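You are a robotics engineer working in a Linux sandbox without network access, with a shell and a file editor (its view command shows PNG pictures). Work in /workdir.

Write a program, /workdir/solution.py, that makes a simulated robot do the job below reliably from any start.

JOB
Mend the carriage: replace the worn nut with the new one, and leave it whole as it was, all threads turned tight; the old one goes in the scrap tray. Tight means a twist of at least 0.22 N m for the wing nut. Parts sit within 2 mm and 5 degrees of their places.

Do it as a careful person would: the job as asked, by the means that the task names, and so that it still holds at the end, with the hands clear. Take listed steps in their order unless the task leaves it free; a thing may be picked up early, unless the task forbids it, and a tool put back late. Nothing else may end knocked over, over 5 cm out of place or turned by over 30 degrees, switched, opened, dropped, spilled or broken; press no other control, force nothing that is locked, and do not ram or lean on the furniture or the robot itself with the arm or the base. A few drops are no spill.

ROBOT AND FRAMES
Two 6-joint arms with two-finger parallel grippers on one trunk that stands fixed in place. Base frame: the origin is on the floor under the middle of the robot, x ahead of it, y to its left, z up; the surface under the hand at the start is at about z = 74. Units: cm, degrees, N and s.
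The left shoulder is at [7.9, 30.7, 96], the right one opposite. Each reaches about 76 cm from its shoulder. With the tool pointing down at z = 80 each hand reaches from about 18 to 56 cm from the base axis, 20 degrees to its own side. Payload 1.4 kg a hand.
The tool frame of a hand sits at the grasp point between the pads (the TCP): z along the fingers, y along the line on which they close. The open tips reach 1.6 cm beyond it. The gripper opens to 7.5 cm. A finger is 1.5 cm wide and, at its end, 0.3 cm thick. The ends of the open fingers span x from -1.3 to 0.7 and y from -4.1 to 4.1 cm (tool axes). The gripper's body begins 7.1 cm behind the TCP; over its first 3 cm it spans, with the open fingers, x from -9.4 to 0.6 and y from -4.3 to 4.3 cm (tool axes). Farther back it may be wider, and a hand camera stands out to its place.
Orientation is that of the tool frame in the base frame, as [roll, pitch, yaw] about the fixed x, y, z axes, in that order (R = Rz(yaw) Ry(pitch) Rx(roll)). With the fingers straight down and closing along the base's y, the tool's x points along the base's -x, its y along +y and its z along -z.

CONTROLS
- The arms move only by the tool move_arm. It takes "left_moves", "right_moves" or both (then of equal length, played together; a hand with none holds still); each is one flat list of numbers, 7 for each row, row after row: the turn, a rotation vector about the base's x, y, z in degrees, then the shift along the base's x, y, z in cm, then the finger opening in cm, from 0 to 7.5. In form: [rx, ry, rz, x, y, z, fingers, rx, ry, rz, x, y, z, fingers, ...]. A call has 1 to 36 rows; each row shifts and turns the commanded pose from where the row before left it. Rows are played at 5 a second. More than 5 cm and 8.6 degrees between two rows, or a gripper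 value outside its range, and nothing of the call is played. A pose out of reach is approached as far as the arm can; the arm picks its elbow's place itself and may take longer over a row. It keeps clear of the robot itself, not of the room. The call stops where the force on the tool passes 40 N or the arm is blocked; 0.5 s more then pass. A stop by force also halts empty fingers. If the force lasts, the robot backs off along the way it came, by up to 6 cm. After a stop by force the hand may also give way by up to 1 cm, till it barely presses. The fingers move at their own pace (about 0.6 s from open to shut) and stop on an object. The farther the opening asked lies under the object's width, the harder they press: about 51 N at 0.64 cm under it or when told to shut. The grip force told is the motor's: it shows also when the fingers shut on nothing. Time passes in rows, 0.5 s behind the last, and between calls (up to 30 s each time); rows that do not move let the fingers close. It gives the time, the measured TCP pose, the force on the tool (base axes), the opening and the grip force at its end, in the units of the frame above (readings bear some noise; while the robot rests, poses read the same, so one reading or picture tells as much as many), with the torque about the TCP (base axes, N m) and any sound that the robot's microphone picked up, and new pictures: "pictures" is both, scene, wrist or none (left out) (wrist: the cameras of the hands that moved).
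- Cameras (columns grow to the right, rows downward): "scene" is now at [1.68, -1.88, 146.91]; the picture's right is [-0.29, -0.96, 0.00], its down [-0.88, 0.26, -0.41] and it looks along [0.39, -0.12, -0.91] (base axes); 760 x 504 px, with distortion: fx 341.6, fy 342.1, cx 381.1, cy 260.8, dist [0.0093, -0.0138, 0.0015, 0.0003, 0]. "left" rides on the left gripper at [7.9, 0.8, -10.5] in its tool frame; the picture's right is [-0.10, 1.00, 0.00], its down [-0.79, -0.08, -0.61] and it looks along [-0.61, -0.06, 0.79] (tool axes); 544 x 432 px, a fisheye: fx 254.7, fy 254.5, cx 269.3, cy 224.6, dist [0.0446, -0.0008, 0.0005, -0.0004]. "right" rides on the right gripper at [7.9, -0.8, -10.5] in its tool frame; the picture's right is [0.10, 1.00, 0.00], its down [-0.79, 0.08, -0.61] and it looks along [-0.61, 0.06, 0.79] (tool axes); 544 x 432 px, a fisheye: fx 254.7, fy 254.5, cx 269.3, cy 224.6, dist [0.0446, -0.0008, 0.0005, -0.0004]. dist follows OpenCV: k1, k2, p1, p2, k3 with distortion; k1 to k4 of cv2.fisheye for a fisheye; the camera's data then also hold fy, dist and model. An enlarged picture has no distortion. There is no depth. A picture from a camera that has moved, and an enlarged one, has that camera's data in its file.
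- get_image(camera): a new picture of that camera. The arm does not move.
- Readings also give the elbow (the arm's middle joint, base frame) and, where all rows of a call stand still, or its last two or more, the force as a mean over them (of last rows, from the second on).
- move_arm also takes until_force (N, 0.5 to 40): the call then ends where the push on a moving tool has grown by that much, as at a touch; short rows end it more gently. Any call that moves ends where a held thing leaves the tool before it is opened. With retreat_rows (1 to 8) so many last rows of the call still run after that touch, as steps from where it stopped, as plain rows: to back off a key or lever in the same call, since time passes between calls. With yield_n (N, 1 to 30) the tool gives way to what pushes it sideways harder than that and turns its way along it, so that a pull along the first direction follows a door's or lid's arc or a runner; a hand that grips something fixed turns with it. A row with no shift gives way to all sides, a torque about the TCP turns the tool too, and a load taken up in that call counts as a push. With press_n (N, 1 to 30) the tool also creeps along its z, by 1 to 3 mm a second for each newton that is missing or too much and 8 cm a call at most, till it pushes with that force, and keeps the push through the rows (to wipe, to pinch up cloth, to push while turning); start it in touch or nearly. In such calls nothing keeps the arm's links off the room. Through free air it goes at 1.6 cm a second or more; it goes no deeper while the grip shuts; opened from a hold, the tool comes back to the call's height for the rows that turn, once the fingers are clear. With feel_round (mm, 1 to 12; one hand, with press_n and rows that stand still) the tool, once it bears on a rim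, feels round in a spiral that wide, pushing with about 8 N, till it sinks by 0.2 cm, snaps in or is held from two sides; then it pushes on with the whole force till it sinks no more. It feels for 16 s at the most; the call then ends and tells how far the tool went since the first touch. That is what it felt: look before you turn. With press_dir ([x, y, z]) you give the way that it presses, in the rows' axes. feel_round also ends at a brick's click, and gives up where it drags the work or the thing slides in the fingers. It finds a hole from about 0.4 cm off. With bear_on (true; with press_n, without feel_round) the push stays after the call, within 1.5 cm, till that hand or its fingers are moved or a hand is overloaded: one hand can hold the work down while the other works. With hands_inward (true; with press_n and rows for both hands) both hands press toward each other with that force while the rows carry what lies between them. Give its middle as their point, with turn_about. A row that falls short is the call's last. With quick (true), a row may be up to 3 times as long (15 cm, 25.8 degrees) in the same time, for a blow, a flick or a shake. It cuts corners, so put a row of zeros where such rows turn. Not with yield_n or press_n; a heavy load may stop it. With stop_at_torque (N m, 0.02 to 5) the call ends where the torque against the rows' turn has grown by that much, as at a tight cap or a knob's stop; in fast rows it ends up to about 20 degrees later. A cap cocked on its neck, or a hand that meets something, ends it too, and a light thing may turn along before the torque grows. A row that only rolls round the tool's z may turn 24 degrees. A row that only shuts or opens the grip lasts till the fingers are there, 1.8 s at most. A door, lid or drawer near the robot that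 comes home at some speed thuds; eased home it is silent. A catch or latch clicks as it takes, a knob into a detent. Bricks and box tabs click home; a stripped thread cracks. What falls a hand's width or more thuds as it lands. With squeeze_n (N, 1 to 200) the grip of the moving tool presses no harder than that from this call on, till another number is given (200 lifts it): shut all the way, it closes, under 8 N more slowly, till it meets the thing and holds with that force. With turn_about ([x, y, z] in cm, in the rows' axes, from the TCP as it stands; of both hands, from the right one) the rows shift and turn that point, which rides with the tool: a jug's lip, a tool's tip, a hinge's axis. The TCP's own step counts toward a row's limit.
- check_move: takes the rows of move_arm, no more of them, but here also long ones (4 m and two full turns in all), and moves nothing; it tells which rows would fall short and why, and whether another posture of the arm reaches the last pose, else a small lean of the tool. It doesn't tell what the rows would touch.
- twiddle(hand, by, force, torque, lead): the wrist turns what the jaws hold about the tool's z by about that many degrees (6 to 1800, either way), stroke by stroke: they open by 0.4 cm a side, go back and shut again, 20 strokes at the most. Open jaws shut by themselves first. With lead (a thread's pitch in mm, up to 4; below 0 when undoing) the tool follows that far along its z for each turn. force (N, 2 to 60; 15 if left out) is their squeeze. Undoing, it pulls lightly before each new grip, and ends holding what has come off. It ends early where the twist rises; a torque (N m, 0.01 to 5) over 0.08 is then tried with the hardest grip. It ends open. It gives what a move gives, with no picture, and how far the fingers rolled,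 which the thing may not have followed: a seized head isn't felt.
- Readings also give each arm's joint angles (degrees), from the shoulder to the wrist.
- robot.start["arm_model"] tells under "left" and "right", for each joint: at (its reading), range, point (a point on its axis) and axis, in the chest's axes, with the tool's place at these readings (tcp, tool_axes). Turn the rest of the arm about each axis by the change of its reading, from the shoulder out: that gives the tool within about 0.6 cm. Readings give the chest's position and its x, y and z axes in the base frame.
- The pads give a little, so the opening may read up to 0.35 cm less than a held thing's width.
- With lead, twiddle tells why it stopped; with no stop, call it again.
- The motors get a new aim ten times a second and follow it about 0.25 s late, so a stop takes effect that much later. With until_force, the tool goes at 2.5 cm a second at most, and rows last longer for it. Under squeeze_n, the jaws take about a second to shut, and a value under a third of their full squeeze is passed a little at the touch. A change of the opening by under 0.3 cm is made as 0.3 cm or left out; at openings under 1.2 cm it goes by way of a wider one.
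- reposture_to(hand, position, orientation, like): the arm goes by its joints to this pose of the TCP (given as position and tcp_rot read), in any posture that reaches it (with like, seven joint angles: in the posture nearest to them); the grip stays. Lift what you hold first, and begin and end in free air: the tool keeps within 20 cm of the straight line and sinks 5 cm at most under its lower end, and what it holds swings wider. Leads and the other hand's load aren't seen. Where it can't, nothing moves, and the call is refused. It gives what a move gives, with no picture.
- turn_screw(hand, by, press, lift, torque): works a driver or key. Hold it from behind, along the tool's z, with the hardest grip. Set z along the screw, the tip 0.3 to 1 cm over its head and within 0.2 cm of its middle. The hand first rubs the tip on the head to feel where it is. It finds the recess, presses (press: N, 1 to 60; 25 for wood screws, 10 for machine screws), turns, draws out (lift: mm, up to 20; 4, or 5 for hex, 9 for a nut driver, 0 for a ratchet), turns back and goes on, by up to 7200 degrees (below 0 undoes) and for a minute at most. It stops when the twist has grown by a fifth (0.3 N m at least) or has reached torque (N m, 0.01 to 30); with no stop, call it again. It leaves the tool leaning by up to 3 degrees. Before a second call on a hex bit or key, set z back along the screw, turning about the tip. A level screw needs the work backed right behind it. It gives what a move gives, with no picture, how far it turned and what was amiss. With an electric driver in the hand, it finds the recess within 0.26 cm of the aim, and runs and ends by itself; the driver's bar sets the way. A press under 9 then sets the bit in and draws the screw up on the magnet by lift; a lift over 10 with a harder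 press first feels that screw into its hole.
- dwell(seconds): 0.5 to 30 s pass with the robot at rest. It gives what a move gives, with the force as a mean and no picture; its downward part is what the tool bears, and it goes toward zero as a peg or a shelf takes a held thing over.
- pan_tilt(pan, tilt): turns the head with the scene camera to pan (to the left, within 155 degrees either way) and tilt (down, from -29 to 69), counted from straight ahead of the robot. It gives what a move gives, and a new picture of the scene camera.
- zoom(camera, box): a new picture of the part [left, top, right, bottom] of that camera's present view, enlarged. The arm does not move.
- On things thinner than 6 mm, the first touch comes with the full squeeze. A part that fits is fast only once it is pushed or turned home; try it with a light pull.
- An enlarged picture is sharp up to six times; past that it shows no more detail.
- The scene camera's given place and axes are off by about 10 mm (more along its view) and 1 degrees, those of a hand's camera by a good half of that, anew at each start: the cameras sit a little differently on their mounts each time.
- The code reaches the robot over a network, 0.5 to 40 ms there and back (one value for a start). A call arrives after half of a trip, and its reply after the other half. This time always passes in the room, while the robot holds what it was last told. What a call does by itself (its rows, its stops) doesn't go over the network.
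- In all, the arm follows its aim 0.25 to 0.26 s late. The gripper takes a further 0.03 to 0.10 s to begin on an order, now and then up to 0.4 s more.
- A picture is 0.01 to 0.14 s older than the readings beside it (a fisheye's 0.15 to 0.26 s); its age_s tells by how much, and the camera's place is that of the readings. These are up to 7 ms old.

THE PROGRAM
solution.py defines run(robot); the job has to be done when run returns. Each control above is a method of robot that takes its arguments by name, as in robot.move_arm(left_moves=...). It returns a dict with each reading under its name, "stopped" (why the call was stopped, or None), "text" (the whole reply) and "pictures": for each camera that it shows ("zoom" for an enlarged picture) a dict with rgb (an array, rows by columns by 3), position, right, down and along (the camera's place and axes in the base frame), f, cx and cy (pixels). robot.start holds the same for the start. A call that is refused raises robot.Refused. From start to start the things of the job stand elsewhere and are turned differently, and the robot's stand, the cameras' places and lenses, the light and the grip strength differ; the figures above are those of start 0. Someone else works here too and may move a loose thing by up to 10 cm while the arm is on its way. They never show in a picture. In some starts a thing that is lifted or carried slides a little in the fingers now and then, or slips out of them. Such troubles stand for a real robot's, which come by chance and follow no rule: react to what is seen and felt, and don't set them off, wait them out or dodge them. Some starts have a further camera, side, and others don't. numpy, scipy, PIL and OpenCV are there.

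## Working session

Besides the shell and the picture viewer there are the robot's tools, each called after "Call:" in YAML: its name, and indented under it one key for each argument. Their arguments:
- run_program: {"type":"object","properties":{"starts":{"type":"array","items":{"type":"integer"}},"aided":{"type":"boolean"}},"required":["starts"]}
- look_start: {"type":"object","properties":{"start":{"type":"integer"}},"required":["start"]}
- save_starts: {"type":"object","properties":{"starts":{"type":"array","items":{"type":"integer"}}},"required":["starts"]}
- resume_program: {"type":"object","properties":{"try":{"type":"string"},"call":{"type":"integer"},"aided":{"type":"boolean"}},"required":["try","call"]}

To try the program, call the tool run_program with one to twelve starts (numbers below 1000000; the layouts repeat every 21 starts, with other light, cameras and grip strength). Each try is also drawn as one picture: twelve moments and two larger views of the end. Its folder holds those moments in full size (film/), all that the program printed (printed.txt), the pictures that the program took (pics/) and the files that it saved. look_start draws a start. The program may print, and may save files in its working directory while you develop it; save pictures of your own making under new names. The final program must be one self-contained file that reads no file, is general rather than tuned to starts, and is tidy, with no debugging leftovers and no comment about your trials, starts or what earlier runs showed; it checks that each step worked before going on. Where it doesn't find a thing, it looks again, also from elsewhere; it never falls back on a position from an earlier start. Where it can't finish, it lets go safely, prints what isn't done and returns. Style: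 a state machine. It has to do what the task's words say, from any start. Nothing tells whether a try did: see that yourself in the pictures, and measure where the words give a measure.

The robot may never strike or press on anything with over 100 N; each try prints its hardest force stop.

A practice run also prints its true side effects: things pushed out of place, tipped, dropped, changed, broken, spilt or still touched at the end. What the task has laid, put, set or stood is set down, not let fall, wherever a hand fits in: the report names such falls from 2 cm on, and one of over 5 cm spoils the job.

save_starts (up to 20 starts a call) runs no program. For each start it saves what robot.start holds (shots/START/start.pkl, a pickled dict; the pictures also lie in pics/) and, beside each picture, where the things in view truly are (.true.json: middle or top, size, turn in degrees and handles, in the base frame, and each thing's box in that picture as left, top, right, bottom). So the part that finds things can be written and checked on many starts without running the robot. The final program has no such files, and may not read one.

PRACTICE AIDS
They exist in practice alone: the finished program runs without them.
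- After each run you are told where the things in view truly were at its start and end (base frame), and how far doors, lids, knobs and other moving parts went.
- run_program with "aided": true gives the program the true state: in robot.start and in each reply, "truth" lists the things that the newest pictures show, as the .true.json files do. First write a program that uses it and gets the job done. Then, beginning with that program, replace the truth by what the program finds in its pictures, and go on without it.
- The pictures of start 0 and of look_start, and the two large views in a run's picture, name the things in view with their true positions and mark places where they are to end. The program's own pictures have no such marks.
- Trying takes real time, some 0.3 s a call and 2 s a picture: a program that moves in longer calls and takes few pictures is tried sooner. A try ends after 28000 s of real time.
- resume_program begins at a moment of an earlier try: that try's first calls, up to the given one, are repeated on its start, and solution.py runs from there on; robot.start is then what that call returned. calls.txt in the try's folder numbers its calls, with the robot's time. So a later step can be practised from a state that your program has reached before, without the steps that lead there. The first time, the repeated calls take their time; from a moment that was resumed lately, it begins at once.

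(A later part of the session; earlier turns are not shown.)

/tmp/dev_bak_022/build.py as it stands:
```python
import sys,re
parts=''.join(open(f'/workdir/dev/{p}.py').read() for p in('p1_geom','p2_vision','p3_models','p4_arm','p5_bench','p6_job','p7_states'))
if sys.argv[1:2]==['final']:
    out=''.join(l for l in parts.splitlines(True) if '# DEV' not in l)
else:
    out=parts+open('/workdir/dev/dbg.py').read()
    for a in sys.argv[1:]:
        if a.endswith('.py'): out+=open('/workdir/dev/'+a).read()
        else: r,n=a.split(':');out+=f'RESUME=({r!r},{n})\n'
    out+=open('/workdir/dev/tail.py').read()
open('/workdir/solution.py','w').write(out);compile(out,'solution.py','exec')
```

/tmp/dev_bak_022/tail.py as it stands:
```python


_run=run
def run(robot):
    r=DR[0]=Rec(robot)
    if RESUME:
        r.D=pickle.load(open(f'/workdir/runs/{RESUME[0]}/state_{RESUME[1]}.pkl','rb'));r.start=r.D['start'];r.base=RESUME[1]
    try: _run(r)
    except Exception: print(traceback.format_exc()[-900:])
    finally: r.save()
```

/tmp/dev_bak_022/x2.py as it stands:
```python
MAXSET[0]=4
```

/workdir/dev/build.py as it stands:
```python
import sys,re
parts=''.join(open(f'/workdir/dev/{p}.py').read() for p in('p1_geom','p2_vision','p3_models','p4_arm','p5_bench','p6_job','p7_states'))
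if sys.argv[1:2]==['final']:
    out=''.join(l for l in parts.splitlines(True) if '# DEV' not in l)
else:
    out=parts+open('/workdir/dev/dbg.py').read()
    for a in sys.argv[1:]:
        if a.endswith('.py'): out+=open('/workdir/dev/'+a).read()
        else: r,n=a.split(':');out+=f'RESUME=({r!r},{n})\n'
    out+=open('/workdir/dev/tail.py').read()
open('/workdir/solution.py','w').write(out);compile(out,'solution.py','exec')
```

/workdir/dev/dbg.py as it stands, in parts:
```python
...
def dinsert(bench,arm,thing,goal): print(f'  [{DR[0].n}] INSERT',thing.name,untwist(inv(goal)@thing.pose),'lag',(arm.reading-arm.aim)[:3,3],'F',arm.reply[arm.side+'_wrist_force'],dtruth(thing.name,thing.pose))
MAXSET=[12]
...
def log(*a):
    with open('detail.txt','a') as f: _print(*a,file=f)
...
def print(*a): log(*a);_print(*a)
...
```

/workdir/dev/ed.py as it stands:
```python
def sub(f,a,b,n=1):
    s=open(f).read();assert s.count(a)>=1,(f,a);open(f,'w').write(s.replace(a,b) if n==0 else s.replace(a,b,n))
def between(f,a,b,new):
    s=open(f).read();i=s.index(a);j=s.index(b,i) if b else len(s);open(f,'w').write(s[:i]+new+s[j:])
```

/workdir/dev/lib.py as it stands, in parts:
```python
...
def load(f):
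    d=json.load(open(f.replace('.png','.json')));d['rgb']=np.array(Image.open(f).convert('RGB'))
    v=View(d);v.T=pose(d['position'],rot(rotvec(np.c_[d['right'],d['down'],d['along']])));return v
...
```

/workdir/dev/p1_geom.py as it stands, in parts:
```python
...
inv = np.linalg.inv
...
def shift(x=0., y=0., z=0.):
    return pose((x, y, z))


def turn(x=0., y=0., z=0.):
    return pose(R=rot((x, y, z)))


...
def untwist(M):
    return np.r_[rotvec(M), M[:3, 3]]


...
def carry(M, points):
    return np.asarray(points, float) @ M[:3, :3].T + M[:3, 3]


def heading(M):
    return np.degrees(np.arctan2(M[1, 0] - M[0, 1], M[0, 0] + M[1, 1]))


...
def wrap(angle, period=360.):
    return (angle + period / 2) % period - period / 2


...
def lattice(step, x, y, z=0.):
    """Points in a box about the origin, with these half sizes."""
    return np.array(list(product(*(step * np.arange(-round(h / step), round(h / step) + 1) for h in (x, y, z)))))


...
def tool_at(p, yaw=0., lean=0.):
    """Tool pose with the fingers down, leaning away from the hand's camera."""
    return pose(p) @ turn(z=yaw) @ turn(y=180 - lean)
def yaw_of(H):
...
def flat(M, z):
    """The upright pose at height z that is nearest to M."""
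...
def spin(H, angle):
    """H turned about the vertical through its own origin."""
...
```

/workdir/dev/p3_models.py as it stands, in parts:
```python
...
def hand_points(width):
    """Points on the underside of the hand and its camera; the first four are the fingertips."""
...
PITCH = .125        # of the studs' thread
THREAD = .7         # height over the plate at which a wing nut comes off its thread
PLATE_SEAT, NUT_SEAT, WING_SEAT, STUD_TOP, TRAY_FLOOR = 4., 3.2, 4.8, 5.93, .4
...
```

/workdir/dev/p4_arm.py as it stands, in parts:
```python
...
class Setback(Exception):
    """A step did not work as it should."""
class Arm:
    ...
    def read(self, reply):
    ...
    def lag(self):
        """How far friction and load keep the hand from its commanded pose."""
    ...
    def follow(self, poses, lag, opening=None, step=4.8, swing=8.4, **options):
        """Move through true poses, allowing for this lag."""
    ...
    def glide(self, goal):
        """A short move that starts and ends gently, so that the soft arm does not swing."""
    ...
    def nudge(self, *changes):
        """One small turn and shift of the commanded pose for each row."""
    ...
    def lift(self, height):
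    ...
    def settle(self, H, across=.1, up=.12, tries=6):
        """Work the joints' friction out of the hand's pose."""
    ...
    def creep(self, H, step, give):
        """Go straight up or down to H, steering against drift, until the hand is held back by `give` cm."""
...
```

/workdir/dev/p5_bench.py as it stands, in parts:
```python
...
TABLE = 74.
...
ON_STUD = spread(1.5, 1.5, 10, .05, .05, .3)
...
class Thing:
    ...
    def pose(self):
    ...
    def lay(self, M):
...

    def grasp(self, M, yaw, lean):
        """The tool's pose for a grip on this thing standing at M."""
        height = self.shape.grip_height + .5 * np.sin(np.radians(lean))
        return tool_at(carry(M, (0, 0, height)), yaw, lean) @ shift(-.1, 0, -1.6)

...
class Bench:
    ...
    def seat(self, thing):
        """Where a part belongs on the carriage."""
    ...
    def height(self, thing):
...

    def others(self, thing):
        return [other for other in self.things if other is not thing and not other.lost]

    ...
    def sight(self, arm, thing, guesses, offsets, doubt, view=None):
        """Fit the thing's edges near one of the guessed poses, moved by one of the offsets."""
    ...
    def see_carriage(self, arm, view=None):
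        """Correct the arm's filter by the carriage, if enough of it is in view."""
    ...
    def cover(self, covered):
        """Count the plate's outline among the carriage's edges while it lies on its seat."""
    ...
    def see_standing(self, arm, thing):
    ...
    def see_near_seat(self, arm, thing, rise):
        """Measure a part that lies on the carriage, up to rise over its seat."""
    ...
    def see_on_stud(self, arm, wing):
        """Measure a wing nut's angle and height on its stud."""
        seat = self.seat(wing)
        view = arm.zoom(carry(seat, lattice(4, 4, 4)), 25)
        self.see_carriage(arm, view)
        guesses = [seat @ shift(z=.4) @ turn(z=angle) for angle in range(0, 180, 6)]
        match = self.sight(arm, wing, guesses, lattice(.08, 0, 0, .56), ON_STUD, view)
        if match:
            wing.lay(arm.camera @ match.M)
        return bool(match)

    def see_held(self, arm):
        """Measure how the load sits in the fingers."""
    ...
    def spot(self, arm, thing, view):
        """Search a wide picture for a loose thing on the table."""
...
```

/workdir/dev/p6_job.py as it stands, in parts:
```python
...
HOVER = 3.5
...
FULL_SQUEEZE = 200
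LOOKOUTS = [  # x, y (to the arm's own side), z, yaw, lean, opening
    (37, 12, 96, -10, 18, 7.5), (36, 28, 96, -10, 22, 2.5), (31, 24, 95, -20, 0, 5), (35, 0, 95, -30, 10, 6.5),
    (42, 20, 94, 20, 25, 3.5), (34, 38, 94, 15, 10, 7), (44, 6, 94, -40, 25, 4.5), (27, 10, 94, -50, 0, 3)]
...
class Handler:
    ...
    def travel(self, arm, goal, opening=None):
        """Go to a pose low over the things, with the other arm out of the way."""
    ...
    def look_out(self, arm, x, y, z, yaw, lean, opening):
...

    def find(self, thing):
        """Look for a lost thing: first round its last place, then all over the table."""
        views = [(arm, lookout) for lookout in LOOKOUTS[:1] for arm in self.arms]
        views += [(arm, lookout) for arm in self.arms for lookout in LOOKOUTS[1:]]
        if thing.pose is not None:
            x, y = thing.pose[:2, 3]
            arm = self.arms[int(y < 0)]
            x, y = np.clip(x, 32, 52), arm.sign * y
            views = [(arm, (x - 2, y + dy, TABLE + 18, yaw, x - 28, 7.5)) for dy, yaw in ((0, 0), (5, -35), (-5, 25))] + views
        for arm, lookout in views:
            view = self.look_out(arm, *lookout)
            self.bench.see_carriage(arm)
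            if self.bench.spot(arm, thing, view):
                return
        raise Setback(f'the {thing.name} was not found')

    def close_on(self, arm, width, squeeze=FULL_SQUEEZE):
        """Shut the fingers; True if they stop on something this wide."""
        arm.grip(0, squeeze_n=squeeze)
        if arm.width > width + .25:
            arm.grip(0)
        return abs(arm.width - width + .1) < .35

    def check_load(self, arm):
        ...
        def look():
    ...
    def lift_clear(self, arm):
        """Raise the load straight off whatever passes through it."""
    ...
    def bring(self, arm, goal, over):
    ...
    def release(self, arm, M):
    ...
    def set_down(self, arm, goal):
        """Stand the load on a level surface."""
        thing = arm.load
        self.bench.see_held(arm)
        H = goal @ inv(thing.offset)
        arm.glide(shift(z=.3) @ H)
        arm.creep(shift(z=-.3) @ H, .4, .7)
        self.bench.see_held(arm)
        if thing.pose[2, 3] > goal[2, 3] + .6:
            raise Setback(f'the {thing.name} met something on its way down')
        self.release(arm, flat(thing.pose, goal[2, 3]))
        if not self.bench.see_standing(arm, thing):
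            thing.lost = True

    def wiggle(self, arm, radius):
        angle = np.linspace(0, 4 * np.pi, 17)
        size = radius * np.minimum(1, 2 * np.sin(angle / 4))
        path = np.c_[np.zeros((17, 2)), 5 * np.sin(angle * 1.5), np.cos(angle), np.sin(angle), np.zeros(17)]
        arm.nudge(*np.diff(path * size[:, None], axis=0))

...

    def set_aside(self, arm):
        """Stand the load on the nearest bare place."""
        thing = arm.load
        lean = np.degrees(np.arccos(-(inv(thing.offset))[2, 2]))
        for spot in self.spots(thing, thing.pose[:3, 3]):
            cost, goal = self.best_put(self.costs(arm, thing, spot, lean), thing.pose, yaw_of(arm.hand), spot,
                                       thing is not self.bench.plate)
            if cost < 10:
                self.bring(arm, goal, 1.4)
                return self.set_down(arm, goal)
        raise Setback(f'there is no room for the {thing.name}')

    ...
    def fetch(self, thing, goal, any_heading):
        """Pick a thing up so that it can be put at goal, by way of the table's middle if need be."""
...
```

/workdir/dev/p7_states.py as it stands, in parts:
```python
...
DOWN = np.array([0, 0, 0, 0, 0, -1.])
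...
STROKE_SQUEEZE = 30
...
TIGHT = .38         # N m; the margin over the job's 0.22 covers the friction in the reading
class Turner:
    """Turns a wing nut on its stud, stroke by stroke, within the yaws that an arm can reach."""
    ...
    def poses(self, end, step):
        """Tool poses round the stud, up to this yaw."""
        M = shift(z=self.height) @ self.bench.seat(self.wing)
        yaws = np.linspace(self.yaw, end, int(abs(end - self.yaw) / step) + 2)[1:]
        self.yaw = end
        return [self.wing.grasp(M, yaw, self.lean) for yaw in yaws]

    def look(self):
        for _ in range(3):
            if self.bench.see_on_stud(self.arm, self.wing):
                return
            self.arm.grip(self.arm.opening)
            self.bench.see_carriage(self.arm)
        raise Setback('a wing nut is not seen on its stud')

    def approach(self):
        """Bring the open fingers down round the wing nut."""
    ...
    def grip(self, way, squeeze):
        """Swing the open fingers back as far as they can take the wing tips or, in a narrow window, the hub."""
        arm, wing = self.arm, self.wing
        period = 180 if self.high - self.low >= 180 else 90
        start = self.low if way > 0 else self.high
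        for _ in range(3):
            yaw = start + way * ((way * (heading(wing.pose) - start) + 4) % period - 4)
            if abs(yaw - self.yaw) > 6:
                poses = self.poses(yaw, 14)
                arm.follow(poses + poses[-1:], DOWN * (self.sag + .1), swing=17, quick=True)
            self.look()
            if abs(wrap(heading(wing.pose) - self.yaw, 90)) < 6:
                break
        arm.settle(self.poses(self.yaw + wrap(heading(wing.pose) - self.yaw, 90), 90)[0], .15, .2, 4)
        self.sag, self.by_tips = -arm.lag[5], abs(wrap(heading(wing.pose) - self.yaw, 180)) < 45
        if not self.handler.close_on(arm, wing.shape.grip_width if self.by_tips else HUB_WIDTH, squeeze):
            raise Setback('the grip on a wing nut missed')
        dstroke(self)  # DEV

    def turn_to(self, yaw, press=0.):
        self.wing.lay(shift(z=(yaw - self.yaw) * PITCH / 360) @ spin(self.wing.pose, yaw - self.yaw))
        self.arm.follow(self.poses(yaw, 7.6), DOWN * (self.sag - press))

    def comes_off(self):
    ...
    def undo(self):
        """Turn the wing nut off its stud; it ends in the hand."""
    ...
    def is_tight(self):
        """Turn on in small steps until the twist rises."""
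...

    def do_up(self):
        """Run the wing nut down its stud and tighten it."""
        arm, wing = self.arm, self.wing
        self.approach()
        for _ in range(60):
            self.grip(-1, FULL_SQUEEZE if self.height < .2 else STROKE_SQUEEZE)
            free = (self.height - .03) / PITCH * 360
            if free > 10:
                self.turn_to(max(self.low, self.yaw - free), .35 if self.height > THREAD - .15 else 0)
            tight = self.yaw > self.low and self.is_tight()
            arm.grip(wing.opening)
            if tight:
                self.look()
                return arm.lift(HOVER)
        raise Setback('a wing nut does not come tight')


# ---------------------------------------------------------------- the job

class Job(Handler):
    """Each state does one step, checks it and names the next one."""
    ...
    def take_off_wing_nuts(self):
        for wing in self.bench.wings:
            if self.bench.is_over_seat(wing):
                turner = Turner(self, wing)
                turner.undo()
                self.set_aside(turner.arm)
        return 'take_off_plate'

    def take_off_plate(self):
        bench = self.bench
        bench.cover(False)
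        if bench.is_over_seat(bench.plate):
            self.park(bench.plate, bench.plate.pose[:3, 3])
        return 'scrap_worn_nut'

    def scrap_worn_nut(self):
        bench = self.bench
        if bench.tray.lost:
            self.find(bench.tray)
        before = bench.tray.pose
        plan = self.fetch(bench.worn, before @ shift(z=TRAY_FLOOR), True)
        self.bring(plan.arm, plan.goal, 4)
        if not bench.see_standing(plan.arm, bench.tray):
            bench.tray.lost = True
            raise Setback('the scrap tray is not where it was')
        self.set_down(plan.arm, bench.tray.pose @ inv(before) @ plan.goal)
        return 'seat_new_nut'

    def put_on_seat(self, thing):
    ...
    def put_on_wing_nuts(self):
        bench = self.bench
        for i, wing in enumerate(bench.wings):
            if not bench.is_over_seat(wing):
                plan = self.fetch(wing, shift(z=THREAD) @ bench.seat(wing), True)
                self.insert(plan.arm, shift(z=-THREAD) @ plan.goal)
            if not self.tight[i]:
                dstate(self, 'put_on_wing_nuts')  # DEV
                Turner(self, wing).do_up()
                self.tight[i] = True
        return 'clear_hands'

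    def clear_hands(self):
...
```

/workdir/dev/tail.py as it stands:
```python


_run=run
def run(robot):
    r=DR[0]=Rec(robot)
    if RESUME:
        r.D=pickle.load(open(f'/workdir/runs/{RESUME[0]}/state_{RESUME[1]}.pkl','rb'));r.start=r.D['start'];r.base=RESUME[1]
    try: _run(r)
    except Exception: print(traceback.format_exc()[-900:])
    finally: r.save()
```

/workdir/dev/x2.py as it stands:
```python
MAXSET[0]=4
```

Call:
resume_program:
  try: "022_start13"
  call: 313
  aided: true

```text
start 13: the program ran to its end; ended at 760 s after 202 calls; force stops 0; side effects: carriage nut is still touched; picture: runs/023_start13/film.png
truly, at the start (base frame, cm): new nut middle [58.5, 35.0, 76.0], turned -6.0 degrees; keeper plate middle [48.5, 2.0, 78.4], turned -90.0 degrees; wing nut middle [48.5, 8.4, 79.9], turned -90.0 degrees; wing nut middle [48.5, -4.4, 79.9], turned -90.0 degrees; worn nut middle [48.5, 2.0, 79.2], turned -90.0 degrees; scrap tray top [51.0, -34.0, 74.4], turned -93.0 degrees
truly, at the end (base frame, cm): new nut middle [48.5, 1.9, 79.2], turned -93.0 degrees; keeper plate middle [37.4, 1.7, 74.4], turned -90.0 degrees; wing nut middle [48.7, 18.8, 75.1], turned -103.0 degrees; wing nut middle [47.1, -14.2, 75.1], turned -66.0 degrees; worn nut middle [51.5, -34.2, 76.4], turned -134.0 degrees; scrap tray top [51.0, -34.0, 74.4], turned -93.0 degrees; scrap tray middle [51.0, -34.0, 75.4], turned -93.0 degrees; leaflet middle [86.2, 8.2, 87.3], turned -106.0 degrees
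STATE seat_new_nut call 313 t 506.6 cpu 1
TRY 0 [-0.19 -0.13 -0.26  0.25 -0.06  0.94] lag [-0.16  0.37  0.61]
   # 31 the left tool went since the first touch: [0.14, -0.04, -0.04]
   -> [ 1.38 -3.35  1.33  0.58 -0.02  0.88] 17.5 slid [-0.04 -0.13  0.14  0.01 -0.   -0.  ]
TRY 1 [ 0.06 -0.16 -0.   -0.23  0.16  0.92] lag [-1.6  -1.16 -1.92]
   # 59 the left tool went since the first touch: [0.04, -0.06, 0.02]
   -> [ 0.42 -1.65  0.93 -0.11  0.1   0.95] 17.3 slid [ 0.79  0.4   0.25 -0.02  0.04  0.  ]
TRY 2 [-0.64 -0.07 -0.67  0.02  0.13  0.09] lag [-0.43 -0.49 -2.57]
TRY 3 [-0.09 -0.15  0.02  0.06 -0.26  0.92] lag [-0.5  -0.18 -2.61]
   # 108 the left tool went since the first touch: [-0.13, -0.01, -0.01]
   -> [-2.4  -6.44  1.17  0.29 -0.4   0.97] 17.3 slid [-0.05 -0.08  0.27  0.01 -0.01 -0.  ]
TRY 4 [-0.15  1.    1.8   0.21  0.34  0.95] lag [-2.91  0.16 -3.16]
   # 135 the left tool went since the first touch: [0.14, -0.09, -0.17]
   -> [-2.67 -5.94  1.92  0.74  0.13  0.82] 17.5 slid [ 0.2  -0.02  0.1   0.01  0.   -0.  ]
seat_new_nut: the new nut did not come up with the hand
  at call 144 t 687.6
STATE seat_new_nut call 475 t 707.5 cpu 6
TRY 0 [ 0.08  0.15  0.15  0.13 -0.03  0.91] lag [-3.03  1.34 -2.71]
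   # 194 the left tool went since the first touch: [-0.07, -0.01, -0.04]
   -> [-0.24 -0.46 -2.41 -0.01 -0.04  0.08] 18.5 slid [ 0.64  0.69 -3.95 -0.04  0.03  0.02]
seat_new_nut: the new nut did not come up with the hand
  at call 202 t 760.0
Traceback (most recent call last):
  File "solution.py", line 1514, in run
    state = getattr(job, state)()
  File "solution.py", line 1612, in _exp
    self.lift_clear(arm)
    ~~~~~~~~~~~~~~~^^^^^
  File "solution.py", line 1156, in lift_clear
    raise Setback(f'the {thing.name} did not come up with the hand')
<run_path>.Setback: the new nut did not come up with the hand

During handling of the above exception, another exception occurred:

Traceback (most recent call last):
  File "solution.py", line 1623, in run
    try: _run(r)
         ~~~~^^^
  File "solution.py", line 1518, in run
    dsetback(job, setbacks)  # DEV
    ~~~~~~~~^^^^^^^^^^^^^^^
  File "solution.py", line 1571, in dsetback
    if n>=MAXSET[0]: raise SystemError('stop')
                     ^^^^^^^^^^^^^^^^^^^^^^^^^
SystemError: stop
```

```bash
cd /workdir/dev; cat > x3.py <<'E'
MAXSET[0]=2
def _exp(self):
    bench=self.bench;thing=bench.new
    plan=self.fetch(thing,bench.seat(thing),False);arm,goal=plan.arm,plan.goal
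    entry=self.entry(thing)
    def hand_for(M):
        bench.see_carriage(arm);bench.see_held(arm)
        return M @ inv(thing.offset)
    self.bring(arm,goal,entry+1.5)
    for k,(dx,dy,da) in enumerate([(0,0,0),(.12,0,0),(-.12,0,0),(0,.12,0),(0,-.12,0),(.12,.12,3),(-.12,.12,-3),(.12,-.12,0),(-.12,-.12,2)]):
        a,b=np.sign((inv(goal)@arm.hand)[:2,2])
        tipped=lambda s,z: shift(dx,dy)@goal@turn(z=da)@shift(s*a,s*b,z)@turn(-4.5*b,4.5*a)
        n0=DR[0].n
        arm.glide(hand_for(tipped(-.2,entry+.8)));arm.settle(hand_for(tipped(-.2,entry+.6)),.1,.3,3)
        arm.creep(hand_for(tipped(-.2,entry-.4)),.3,.5);H=hand_for(tipped(0,0))
        print('TRY',k,a,b,untwist(inv(goal)@thing.pose),'lag',arm.lag[3:])
        for j in range(7):
            if bench.height(thing)<entry-.35: break
            arm.nudge(*[np.r_[0,0,0,goal[:3,:3]@(.15*a,.15*b,-.1)]/3]*3)
            log('   slide',untwist(inv(goal)@thing.pose),'lag',arm.lag[3:])
        arm.creep(hand_for(shift(z=-.15)@goal),.3,.6);hand_for(goal)
        print('   ->',j,untwist(inv(goal)@thing.pose),'lag',arm.lag[3:],DR[0].n-n0)
        self.lift_clear(arm)
    return 'done'
Job.seat_new_nut=_exp
E
python3 build.py x3.py 022_start13:313
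```

```text
(no output)
```

Call:
resume_program:
  try: "022_start13"
  call: 313
  aided: true

```text
start 13: the program ran to its end; ended at 749 s after 308 calls; force stops 0; side effects: carriage nut is still touched; picture: runs/024_start13/film.png
truly, at the start (base frame, cm): new nut middle [58.5, 35.0, 76.0], turned -6.0 degrees; keeper plate middle [48.5, 2.0, 78.4], turned -90.0 degrees; wing nut middle [48.5, 8.4, 79.9], turned -90.0 degrees; wing nut middle [48.5, -4.4, 79.9], turned -90.0 degrees; worn nut middle [48.5, 2.0, 79.2], turned -90.0 degrees; scrap tray top [51.0, -34.0, 74.4], turned -93.0 degrees
truly, at the end (base frame, cm): new nut middle [48.5, 1.8, 80.5], turned -88.0 degrees; keeper plate middle [37.4, 1.7, 74.4], turned -90.0 degrees; wing nut middle [48.7, 18.8, 75.1], turned -103.0 degrees; wing nut middle [47.1, -14.2, 75.1], turned -66.0 degrees; worn nut middle [51.5, -34.2, 76.4], turned -134.0 degrees; scrap tray top [51.0, -34.0, 74.4], turned -93.0 degrees; scrap tray middle [51.0, -34.0, 75.4], turned -93.0 degrees; leaflet middle [86.2, 8.2, 87.3], turned -106.0 degrees
STATE seat_new_nut call 313 t 506.6 cpu 0
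TRY 0 1.0 -1.0 [ 3.46  2.73  1.92 -0.25  0.11  0.89] lag [-0.1   0.06  0.77]
   -> 5 [ 1.77  1.38  0.1   0.04 -0.02  0.18] lag [-0.19  0.27  1.53] 29
TRY 1 1.0 -1.0 [ 3.15  2.15 -1.96 -0.22  0.35  0.9 ] lag [-0.08  0.22  0.53]
   -> 3 [ 1.99  0.54 -1.64  0.    0.06  0.16] lag [-0.1   0.15  1.19] 25
TRY 2 1.0 -1.0 [ 2.69  1.36  0.28 -0.18  0.08  0.91] lag [-0.11  0.09  0.72]
   -> 4 [ 1.79  0.32  1.24  0.02 -0.02  0.16] lag [-0.18  0.15  1.27] 29
TRY 3 1.0 -1.0 [ 2.85  1.63 -0.37 -0.24  0.32  1.53] lag [-0.05 -0.12  0.27]
   -> 6 [1.83 0.45 0.69 0.06 0.04 0.15] lag [-0.32  0.08  0.53] 27
TRY 4 1.0 -1.0 [ 2.88  0.84  0.31 -0.27  0.18  0.94] lag [-0.13  0.05  0.77]
   -> 4 [ 2.01  0.14  0.93  0.   -0.01  0.16] lag [-0.21  0.16  1.03] 27
TRY 5 1.0 -1.0 [ 2.53  1.19  2.93 -0.06  0.46  0.82] lag [-0.18 -0.2   0.57]
   -> 6 [ 3.06  0.53  3.13 -0.    0.4   0.77] lag [-0.77  0.72  2.1 ] 29
TRY 6 1.0 -1.0 [ 3.34  1.05 -3.15 -0.32  0.39  0.94] lag [0.01 0.   0.53]
   -> 6 [ 2.5  -0.26 -2.17  0.03  0.    0.19] lag [-0.22  0.14  1.7 ] 31
TRY 7 1.0 -1.0 [ 2.48  0.97  0.63 -0.02  0.13  0.28] lag [-0.07 -0.18 -0.3 ]
   -> 0 [ 1.78  0.12  1.04 -0.02  0.13  0.15] lag [-0.08 -0.14  0.51] 22
TRY 8 1.0 -1.0 [ 2.82  1.32  1.83 -0.39  0.24  0.91] lag [-0.13 -0.01  0.52]
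   -> 4 [ 2.16 -0.02  2.39  0.04 -0.01  0.16] lag [-0.1  -0.15  1.07] 26
```

```bash
cd /workdir/dev
cat > q2.py <<'E'
exec(open('ed.py').read())
between('p6_job.py',"    def wiggle(self, arm, radius):","    def set_aside(self, arm):",'''    def slide_in(self, arm, target):
        """Slide the load towards the target under a light push, until it sinks."""
        level = arm.hand[2, 3]
        for _ in range(8):
            across = np.clip((target - arm.load.pose)[:2, 3], -.15, .15)
            arm.nudge(*[np.r_[0, 0, 0, across, -.1] / 3] * 3)
            if arm.hand[2, 3] < level - .25:
                return

    def insert(self, arm, goal):
        """Lower the load onto its seat; the nut, which has no lead-in, is tipped into a corner of its pocket."""
        thing, bench = arm.load, self.bench
        entry, home = self.entry(thing), THREAD if thing in bench.wings else 0

        def hand_for(M, height):
            self.check_load(arm)
            bench.see_carriage(arm)
            if not bench.see_held(arm):
                raise Setback(f'the {thing.name} is not seen in the fingers')
            dinsert(bench, arm, thing, goal)  # DEV
            return shift(z=height) @ M @ inv(thing.offset)

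        self.bring(arm, goal, entry + 1.5)
        x, y = np.sign((inv(goal) @ arm.hand)[:2, 2]) * (thing is bench.new)
        tipped = goal @ shift(-.18 * x, -.18 * y) @ turn(-5 * y, 5 * x)
        for _ in range(6):
            arm.glide(hand_for(tipped, entry + .7))
            arm.settle(hand_for(tipped, entry + .5), .07, .3, 5)
            arm.creep(hand_for(tipped, home - .15), .3, .6)
            for sticks in range(3):
                H = hand_for(goal, home - .15)
                if bench.height(thing) < home + .25:
                    return self.release(arm, flat(thing.pose, goal[2, 3] + home))
                if sticks < 2:
                    if bench.height(thing) > entry / 2:
                        self.slide_in(arm, goal @ shift(.15 * x, .15 * y))
                    arm.creep(H, .3, .5)
            self.lift_clear(arm)
        raise Setback(f'the {thing.name} does not go in')

''')
sub('p6_job.py',"""        if thing.pose[2, 3] > goal[2, 3] + .6:
""","""        if min(thing.pose[2, 3], carry(arm.hand, hand_points(arm.width))[:, 2].min()) > goal[2, 3] + .6:
""")
sub('p5_bench.py','''    def grasp(self, M, yaw, lean):
        """The tool's pose for a grip on this thing standing at M."""
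        height = self.shape.grip_height + .5 * np.sin(np.radians(lean))
''','''    def grasp(self, M, yaw, lean, deeper=0.):
        """The tool's pose for a grip on this thing standing at M."""
        height = self.shape.grip_height - deeper + .5 * np.sin(np.radians(lean))
''')
sub('p5_bench.py',"""        match = self.sight(arm, wing, guesses, lattice(.08, 0, 0, .56), ON_STUD, view)
        if match:
            wing.lay(arm.camera @ match.M)
        return bool(match)
""","""        for play in (0, .16):
            match = self.sight(arm, wing, guesses, lattice(.08, play, play, .56), ON_STUD, view)
            if match:
                wing.lay(arm.camera @ match.M)
                return True
        return False

    def see_plate_again(self, arm):
        \"\"\"The plate may have shifted within its play.\"\"\"
        self.cover(False)
        if self.see_carriage(arm):
            self.see_near_seat(arm, self.plate, .2)
        self.cover(True)
""")
sub('p7_states.py',"return [self.wing.grasp(M, yaw, self.lean) for yaw in yaws]","return [self.wing.grasp(M, yaw, self.lean, 0 if self.by_tips else .35) for yaw in yaws]")
sub('p7_states.py',"""        self.bench.see_carriage(self.arm)
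        self.look()
        self.arm.glide""","""        self.bench.see_carriage(self.arm)
        self.bench.see_plate_again(self.arm)
        self.look()
        self.arm.glide""")
sub('p7_states.py',"""            if abs(yaw - self.yaw) > 6:
""","""            self.by_tips = abs(wrap(heading(wing.pose) - yaw, 180)) < 45
            if abs(yaw - self.yaw) > 6:
""")
sub('p7_states.py',"""        arm.settle(self.poses(self.yaw + wrap(heading(wing.pose) - self.yaw, 90), 90)[0], .15, .2, 4)
        self.sag, self.by_tips = -arm.lag[5], abs(wrap(heading(wing.pose) - self.yaw, 180)) < 45
""","""        self.by_tips = abs(wrap(heading(wing.pose) - self.yaw, 180)) < 45
        arm.settle(self.poses(self.yaw + wrap(heading(wing.pose) - self.yaw, 90), 90)[0], .15, .2, 4)
        self.sag = -arm.lag[5]
""")
sub('p7_states.py',"""    def turn_to(self, yaw, press=0.):
        self.wing.lay(shift(z=(yaw - self.yaw) * PITCH / 360) @ spin(self.wing.pose, yaw - self.yaw))
        self.arm.follow(self.poses(yaw, 7.6), DOWN * (self.sag - press))
""","""    def turn_to(self, yaw, press=0., **options):
        before = self.yaw
        try:
            self.arm.follow(self.poses(yaw, 7.6), DOWN * (self.sag - press), **options)
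        except Setback:
            if not options:
                raise
            self.yaw = yaw_of(self.arm.hand)
        self.wing.lay(shift(z=(self.yaw - before) * PITCH / 360) @ spin(self.wing.pose, self.yaw - before))
""")
between('p7_states.py',"    def do_up(self):","\n\n# ---------------------------------------------------------------- the job",'''    def do_up(self):
        """Run the wing nut down its stud and tighten it; False if it binds or does not take the thread."""
        arm, wing = self.arm, self.wing
        self.approach()
        expected = self.height
        while self.height < expected + 4 * PITCH:
            self.grip(-1, FULL_SQUEEZE if self.height < .2 else STROKE_SQUEEZE)
            start, free = self.yaw, (self.height - .03) / PITCH * 360
            if free > 10:
                self.turn_to(max(self.low, self.yaw - free), .35 if self.height > THREAD - .15 else 0,
                             stop_at_torque=TIGHT)
            tight = self.is_tight()
            arm.grip(wing.opening)
            expected -= max(start - self.yaw, 30) * PITCH / 360
            if tight:
                self.look()
                break
        arm.lift(HOVER)
        return tight and self.height < .3
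''')
sub('p7_states.py',"""                Turner(self, wing).do_up()
                self.tight[i] = True
        return 'clear_hands'
""","""                turner = Turner(self, wing)
                self.tight[i] = turner.do_up()
                if not self.tight[i]:
                    turner.undo()
                    raise Setback('a wing nut did not run down its stud')
        return 'check_scrap_tray'

    def check_scrap_tray(self):
        bench = self.bench
        arm = self.look_at(bench.worn)
        bench.tray.lost = not bench.see_standing(arm, bench.tray)
        bench.worn.lost = not bench.see_standing(arm, bench.worn)
        return 'clear_hands' if bench.is_scrapped() else 'scrap_worn_nut'
""")
sub('p7_states.py',"""        if bench.tray.lost:
            self.find(bench.tray)
        before = bench.tray.pose
        plan = self.fetch(bench.worn, before @ shift(z=TRAY_FLOOR), True)
        self.bring(plan.arm, plan.goal, 4)
        if not bench.see_standing(plan.arm, bench.tray):
            bench.tray.lost = True
            raise Setback('the scrap tray is not where it was')
        self.set_down(plan.arm, bench.tray.pose @ inv(before) @ plan.goal)
        return 'seat_new_nut'
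""","""        for thing in (bench.tray, bench.worn):
            if thing.lost:
                self.find(thing)
        if not bench.is_scrapped():
            before = bench.tray.pose
            plan = self.fetch(bench.worn, before @ shift(z=TRAY_FLOOR), True)
            self.bring(plan.arm, plan.goal, 4)
            if not bench.see_standing(plan.arm, bench.tray):
                bench.tray.lost = True
                raise Setback('the scrap tray is not where it was')
            self.set_down(plan.arm, bench.tray.pose @ inv(before) @ plan.goal)
            if not bench.is_scrapped():
                raise Setback('the worn nut is not seen in the scrap tray')
        return 'seat_new_nut'
""")
sub('p5_bench.py',"    def others(self, thing):","""    def is_scrapped(self):
        if self.worn.lost or self.tray.lost:
            return False
        return np.abs((inv(self.tray.pose) @ self.worn.pose)[:3, 3]).max() < 4.5

    def others(self, thing):""")
between('p6_job.py',"    def find(self, thing):","    def close_on(",'''    def look_at(self, thing, aside=0., yaw=0.):
        """Point the nearer hand's camera at the thing's last place."""
        x, y = thing.pose[:2, 3]
        arm, x = self.arms[int(y < 0)], np.clip(x, 32, 52)
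        self.travel(arm, tool_at((x - 2, y + arm.sign * aside, TABLE + 16), arm.sign * yaw, x - 28), 7.5)
        self.bench.see_carriage(arm)
        return arm

    def find(self, thing):
        """Look for a lost thing: first round its last place, then all over the table."""
        for aside, yaw in ((0, 0), (5, -35), (-5, 25)) if thing.pose is not None else ():
            arm = self.look_at(thing, aside, yaw)
            if self.bench.spot(arm, thing, arm.look()):
                return
        for arm, lookout in product(self.arms, LOOKOUTS):
            view = self.look_out(arm, *lookout)
            self.bench.see_carriage(arm)
            if self.bench.spot(arm, thing, view):
                return
        raise Setback(f'the {thing.name} was not found')

''')
E
python3 q2.py; grep -n "tray" ../runs/022_start13/detail.txt | cut -c1-200
```

```text
4:  [7] l scrap tray 95 0.91 [  2.67 -36.47  -0.14] h176.0 t1.6  [([51.0, -34.0, 75.4], -93.0, 0)]
128:  [304] r scrap tray 88 0.85 [  2.81 -36.82   0.1 ] h176.7 t0.1  [([51.0, -34.0, 75.4], -93.0, 0)]
```

```bash
cd /workdir/dev; sed -n 105,135p ../runs/022_start13/detail.txt | cut -c1-200; ls ../runs; ls ../runs/019_start*/ | head -40; grep -l "slipped" ../runs/*/printed.txt
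```

```text
    ~~~~~~~~~~~^^^^^^^^^^^^^^^^^^^^^^^^^^^^^^^^^^^^^^^^^^^^^^
  File "solution.py", line 992, in travel
    self.skim(arm, goal, opening)
    ~~~~~~~~~^^^^^^^^^^^^^^^^^^^^
  File "solution.py", line 1017, in skim
    arm.follow([blend(path[0], path[1], .4), *path[1:-1], blend(path[-2], path[-1], .6), path[-1]], lag, opening,
    ~~~~~~~~~~^^^^^^^^^^^^^^^^^^^^^^^^^^^^^^^^^^^^^^^^^^^^^^^^^^^^^^^^^^^^^^^^^^^^^^^^^^^^^^^^^^^^^^^^^^^^^^^^^^^
               step + .5)
               ^^^^^^^^^^
  File "solution.py", line 632, in follow
    self.send(rows[i:i + 36], **options)
    ~~~~~~~~~^^^^^^^^^^^^^^^^^^^^^^^^^^^
  File "solution.py", line 613, in send
    raise Setback(f"the {self.side} arm was stopped: {reply['stopped'] or 'out of reach'}")
<run_path>.Setback: the right arm was stopped: out of reach

  at call 281 t 470.4
  [284] r carriage 301 0.99 off [0.06 0.22 0.02 0.23 0.35 0.1 ]
STATE scrap_worn_nut call 284 t 473.2 cpu 19
PLAN worn nut (3.44, 'right', 18, 38, '[ 48.92 -35.35  74.4 ] h-47.2 t0.0')
  [288] r worn nut 60 0.98 [-0.04  0.03  3.28] h-0.1 t0.3  [([48.5, 2.0, 79.2], -90.0, 0)]
  [291] r worn nut 59 0.92 [-0.05  0.04  3.22] h-0.2 t0.3  [([48.5, 2.0, 79.2], -90.0, 0)]
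  [301] r worn nut 42 0.95 [-0.47 -0.32  4.91] h-0.2 t1.1 held, slid [-0.28  0.04 -0.   -0.04 -0.08  0.2 ] [([48.1, 1.8, 80.6], -90.0, 1)]
  [304] r scrap tray 88 0.85 [  2.81 -36.82   0.1 ] h176.7 t0.1  [([51.0, -34.0, 75.4], -93.0, 0)]
  [305] r worn nut 45 1.00 [  2.3  -35.71   5.11] h-44.9 t1.4 held, slid [-0.17 -0.09  0.   -0.02 -0.04  0.03] [([50.8, -33.1, 80.9], -135.0, 2)]
  [310] r worn nut 34 0.77 [  3.02 -36.71   0.58] h-44.1 t0.7 held, slid [ 0.56 -0.21  0.01  0.07  0.09 -0.04] [([51.5, -34.1, 76.4], -134.0, 1)]
  [313] r worn nut 60 0.97 [  3.15 -36.79   0.53] h-44.8 t0.4  [([51.5, -34.2, 76.4], -134.0, 0)]
STATE seat_new_nut call 313 t 506.6 cpu 21
PLAN new nut (3.18, 'left', 12, 22, '[47.7   1.21 77.2 ] h-2.2 t0.0')
  [318] l new nut 102 0.97 [10.19 32.78  0.01] h83.6 t0.4  [([58.5, 35.0, 76.0], -6.0, 0)]
  [320] l new nut 101 0.95 [10.19 32.72 -0.  ] h83.6 t0.1  [([58.5, 35.0, 76.0], -6.0, 0)]
002_start0
003_start0
004_start0
005_start0
006_start0
007_start0
008_start0
009_start0
010_start0
011_start0
012_start0
012_start1
012_start12
012_start13
012_start15
012_start17
012_start18
012_start2
012_start4
012_start5
012_start6
012_start9
013_start4
013_start9
014_start1
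014_start17
014_start2
014_start9
015_start0
015_start1
015_start15
015_start4
016_start0
016_start4
017_start0
017_start4
018_start0
019_start0
020_start0
021_start0
021_start1
021_start15
021_start4
022_start0
022_start1
022_start13
022_start15
022_start2
022_start25
022_start6
022_start9
023_start13
024_start13
calls.txt
film
film.png
log.pkl
pics
printed.txt
sights.pkl
solution.py
state_234.pkl
```

```bash
cd /workdir/dev; grep -v "^  \[" ../runs/019_start0/printed.txt | head -30 | cut -c1-200; cat ../runs/019_start0/calls.txt | tail -30 | cut -c1-200
```

```text
STATE take_off_plate call 234 t 376.6 cpu 0
   # 11 stopped in row 9 (right hand): the held thing left the tool; the commanded pose is now the measured one

    ~~~~~~~~~^^^^^^^^^^^^^^^^^^^^^^^^^^^^^^^^^^^^^^
  File "solution.py", line 1143, in park
    self.pick(thing, plan)
    ~~~~~~~~~^^^^^^^^^^^^^
  File "solution.py", line 1070, in pick
    return self.lift_clear(arm)
           ~~~~~~~~~~~~~~~^^^^^
  File "solution.py", line 1081, in lift_clear
    arm.nudge(*[(0, 0, 0, 0, 0, .4)] * max(1, int(rise / .4 + 1)), np.zeros(6))
    ~~~~~~~~~^^^^^^^^^^^^^^^^^^^^^^^^^^^^^^^^^^^^^^^^^^^^^^^^^^^^^^^^^^^^^^^^^^
  File "solution.py", line 624, in nudge
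    self.send([np.r_[change, self.opening] for change in changes])
    ~~~~~~~~~^^^^^^^^^^^^^^^^^^^^^^^^^^^^^^^^^^^^^^^^^^^^^^^^^^^^^
  File "solution.py", line 597, in send
    raise Setback(f"the {self.side} arm was stopped: {reply['stopped']}")
<run_path>.Setback: the right arm was stopped: stopped in row 9 (right hand): the held thing left the tool; the commanded pose is now the measured one

216 361.9 s zoom
217 362.0 s zoom
218 362.8 s move_arm
219 363.7 s move_arm
220 363.8 s zoom
221 368.0 s move_arm
222 368.1 s zoom
223 368.1 s zoom
224 369.6 s move_arm
225 370.3 s move_arm
226 371.1 s move_arm
227 371.8 s move_arm
228 372.5 s move_arm
229 373.3 s move_arm
230 374.0 s move_arm
231 374.9 s move_arm
232 376.5 s move_arm
233 376.5 s zoom
234 376.6 s zoom
235 379.9 s move_arm
236 380.0 s zoom
237 380.1 s zoom
238 381.9 s move_arm
239 381.9 s zoom
240 382.0 s zoom
241 382.8 s move_arm
242 383.6 s move_arm
243 384.3 s move_arm
244 385.8 s move_arm
245 388.3 s move_arm
```

View /workdir/runs/019_start0/film.png

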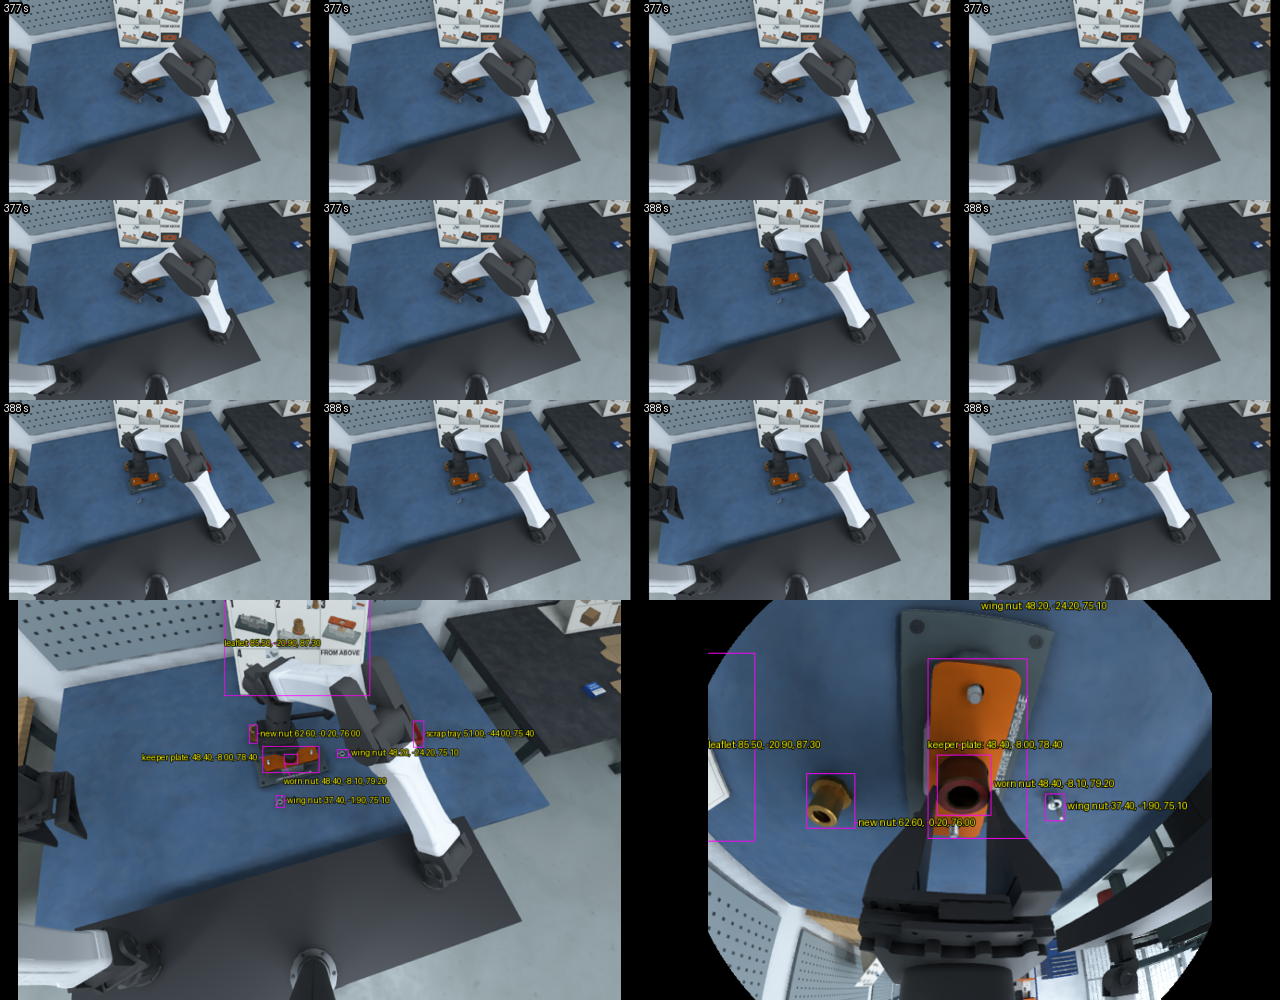

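```bash
cd /workdir/dev
python3 build.py x2.py
```

```text
(no output)
```

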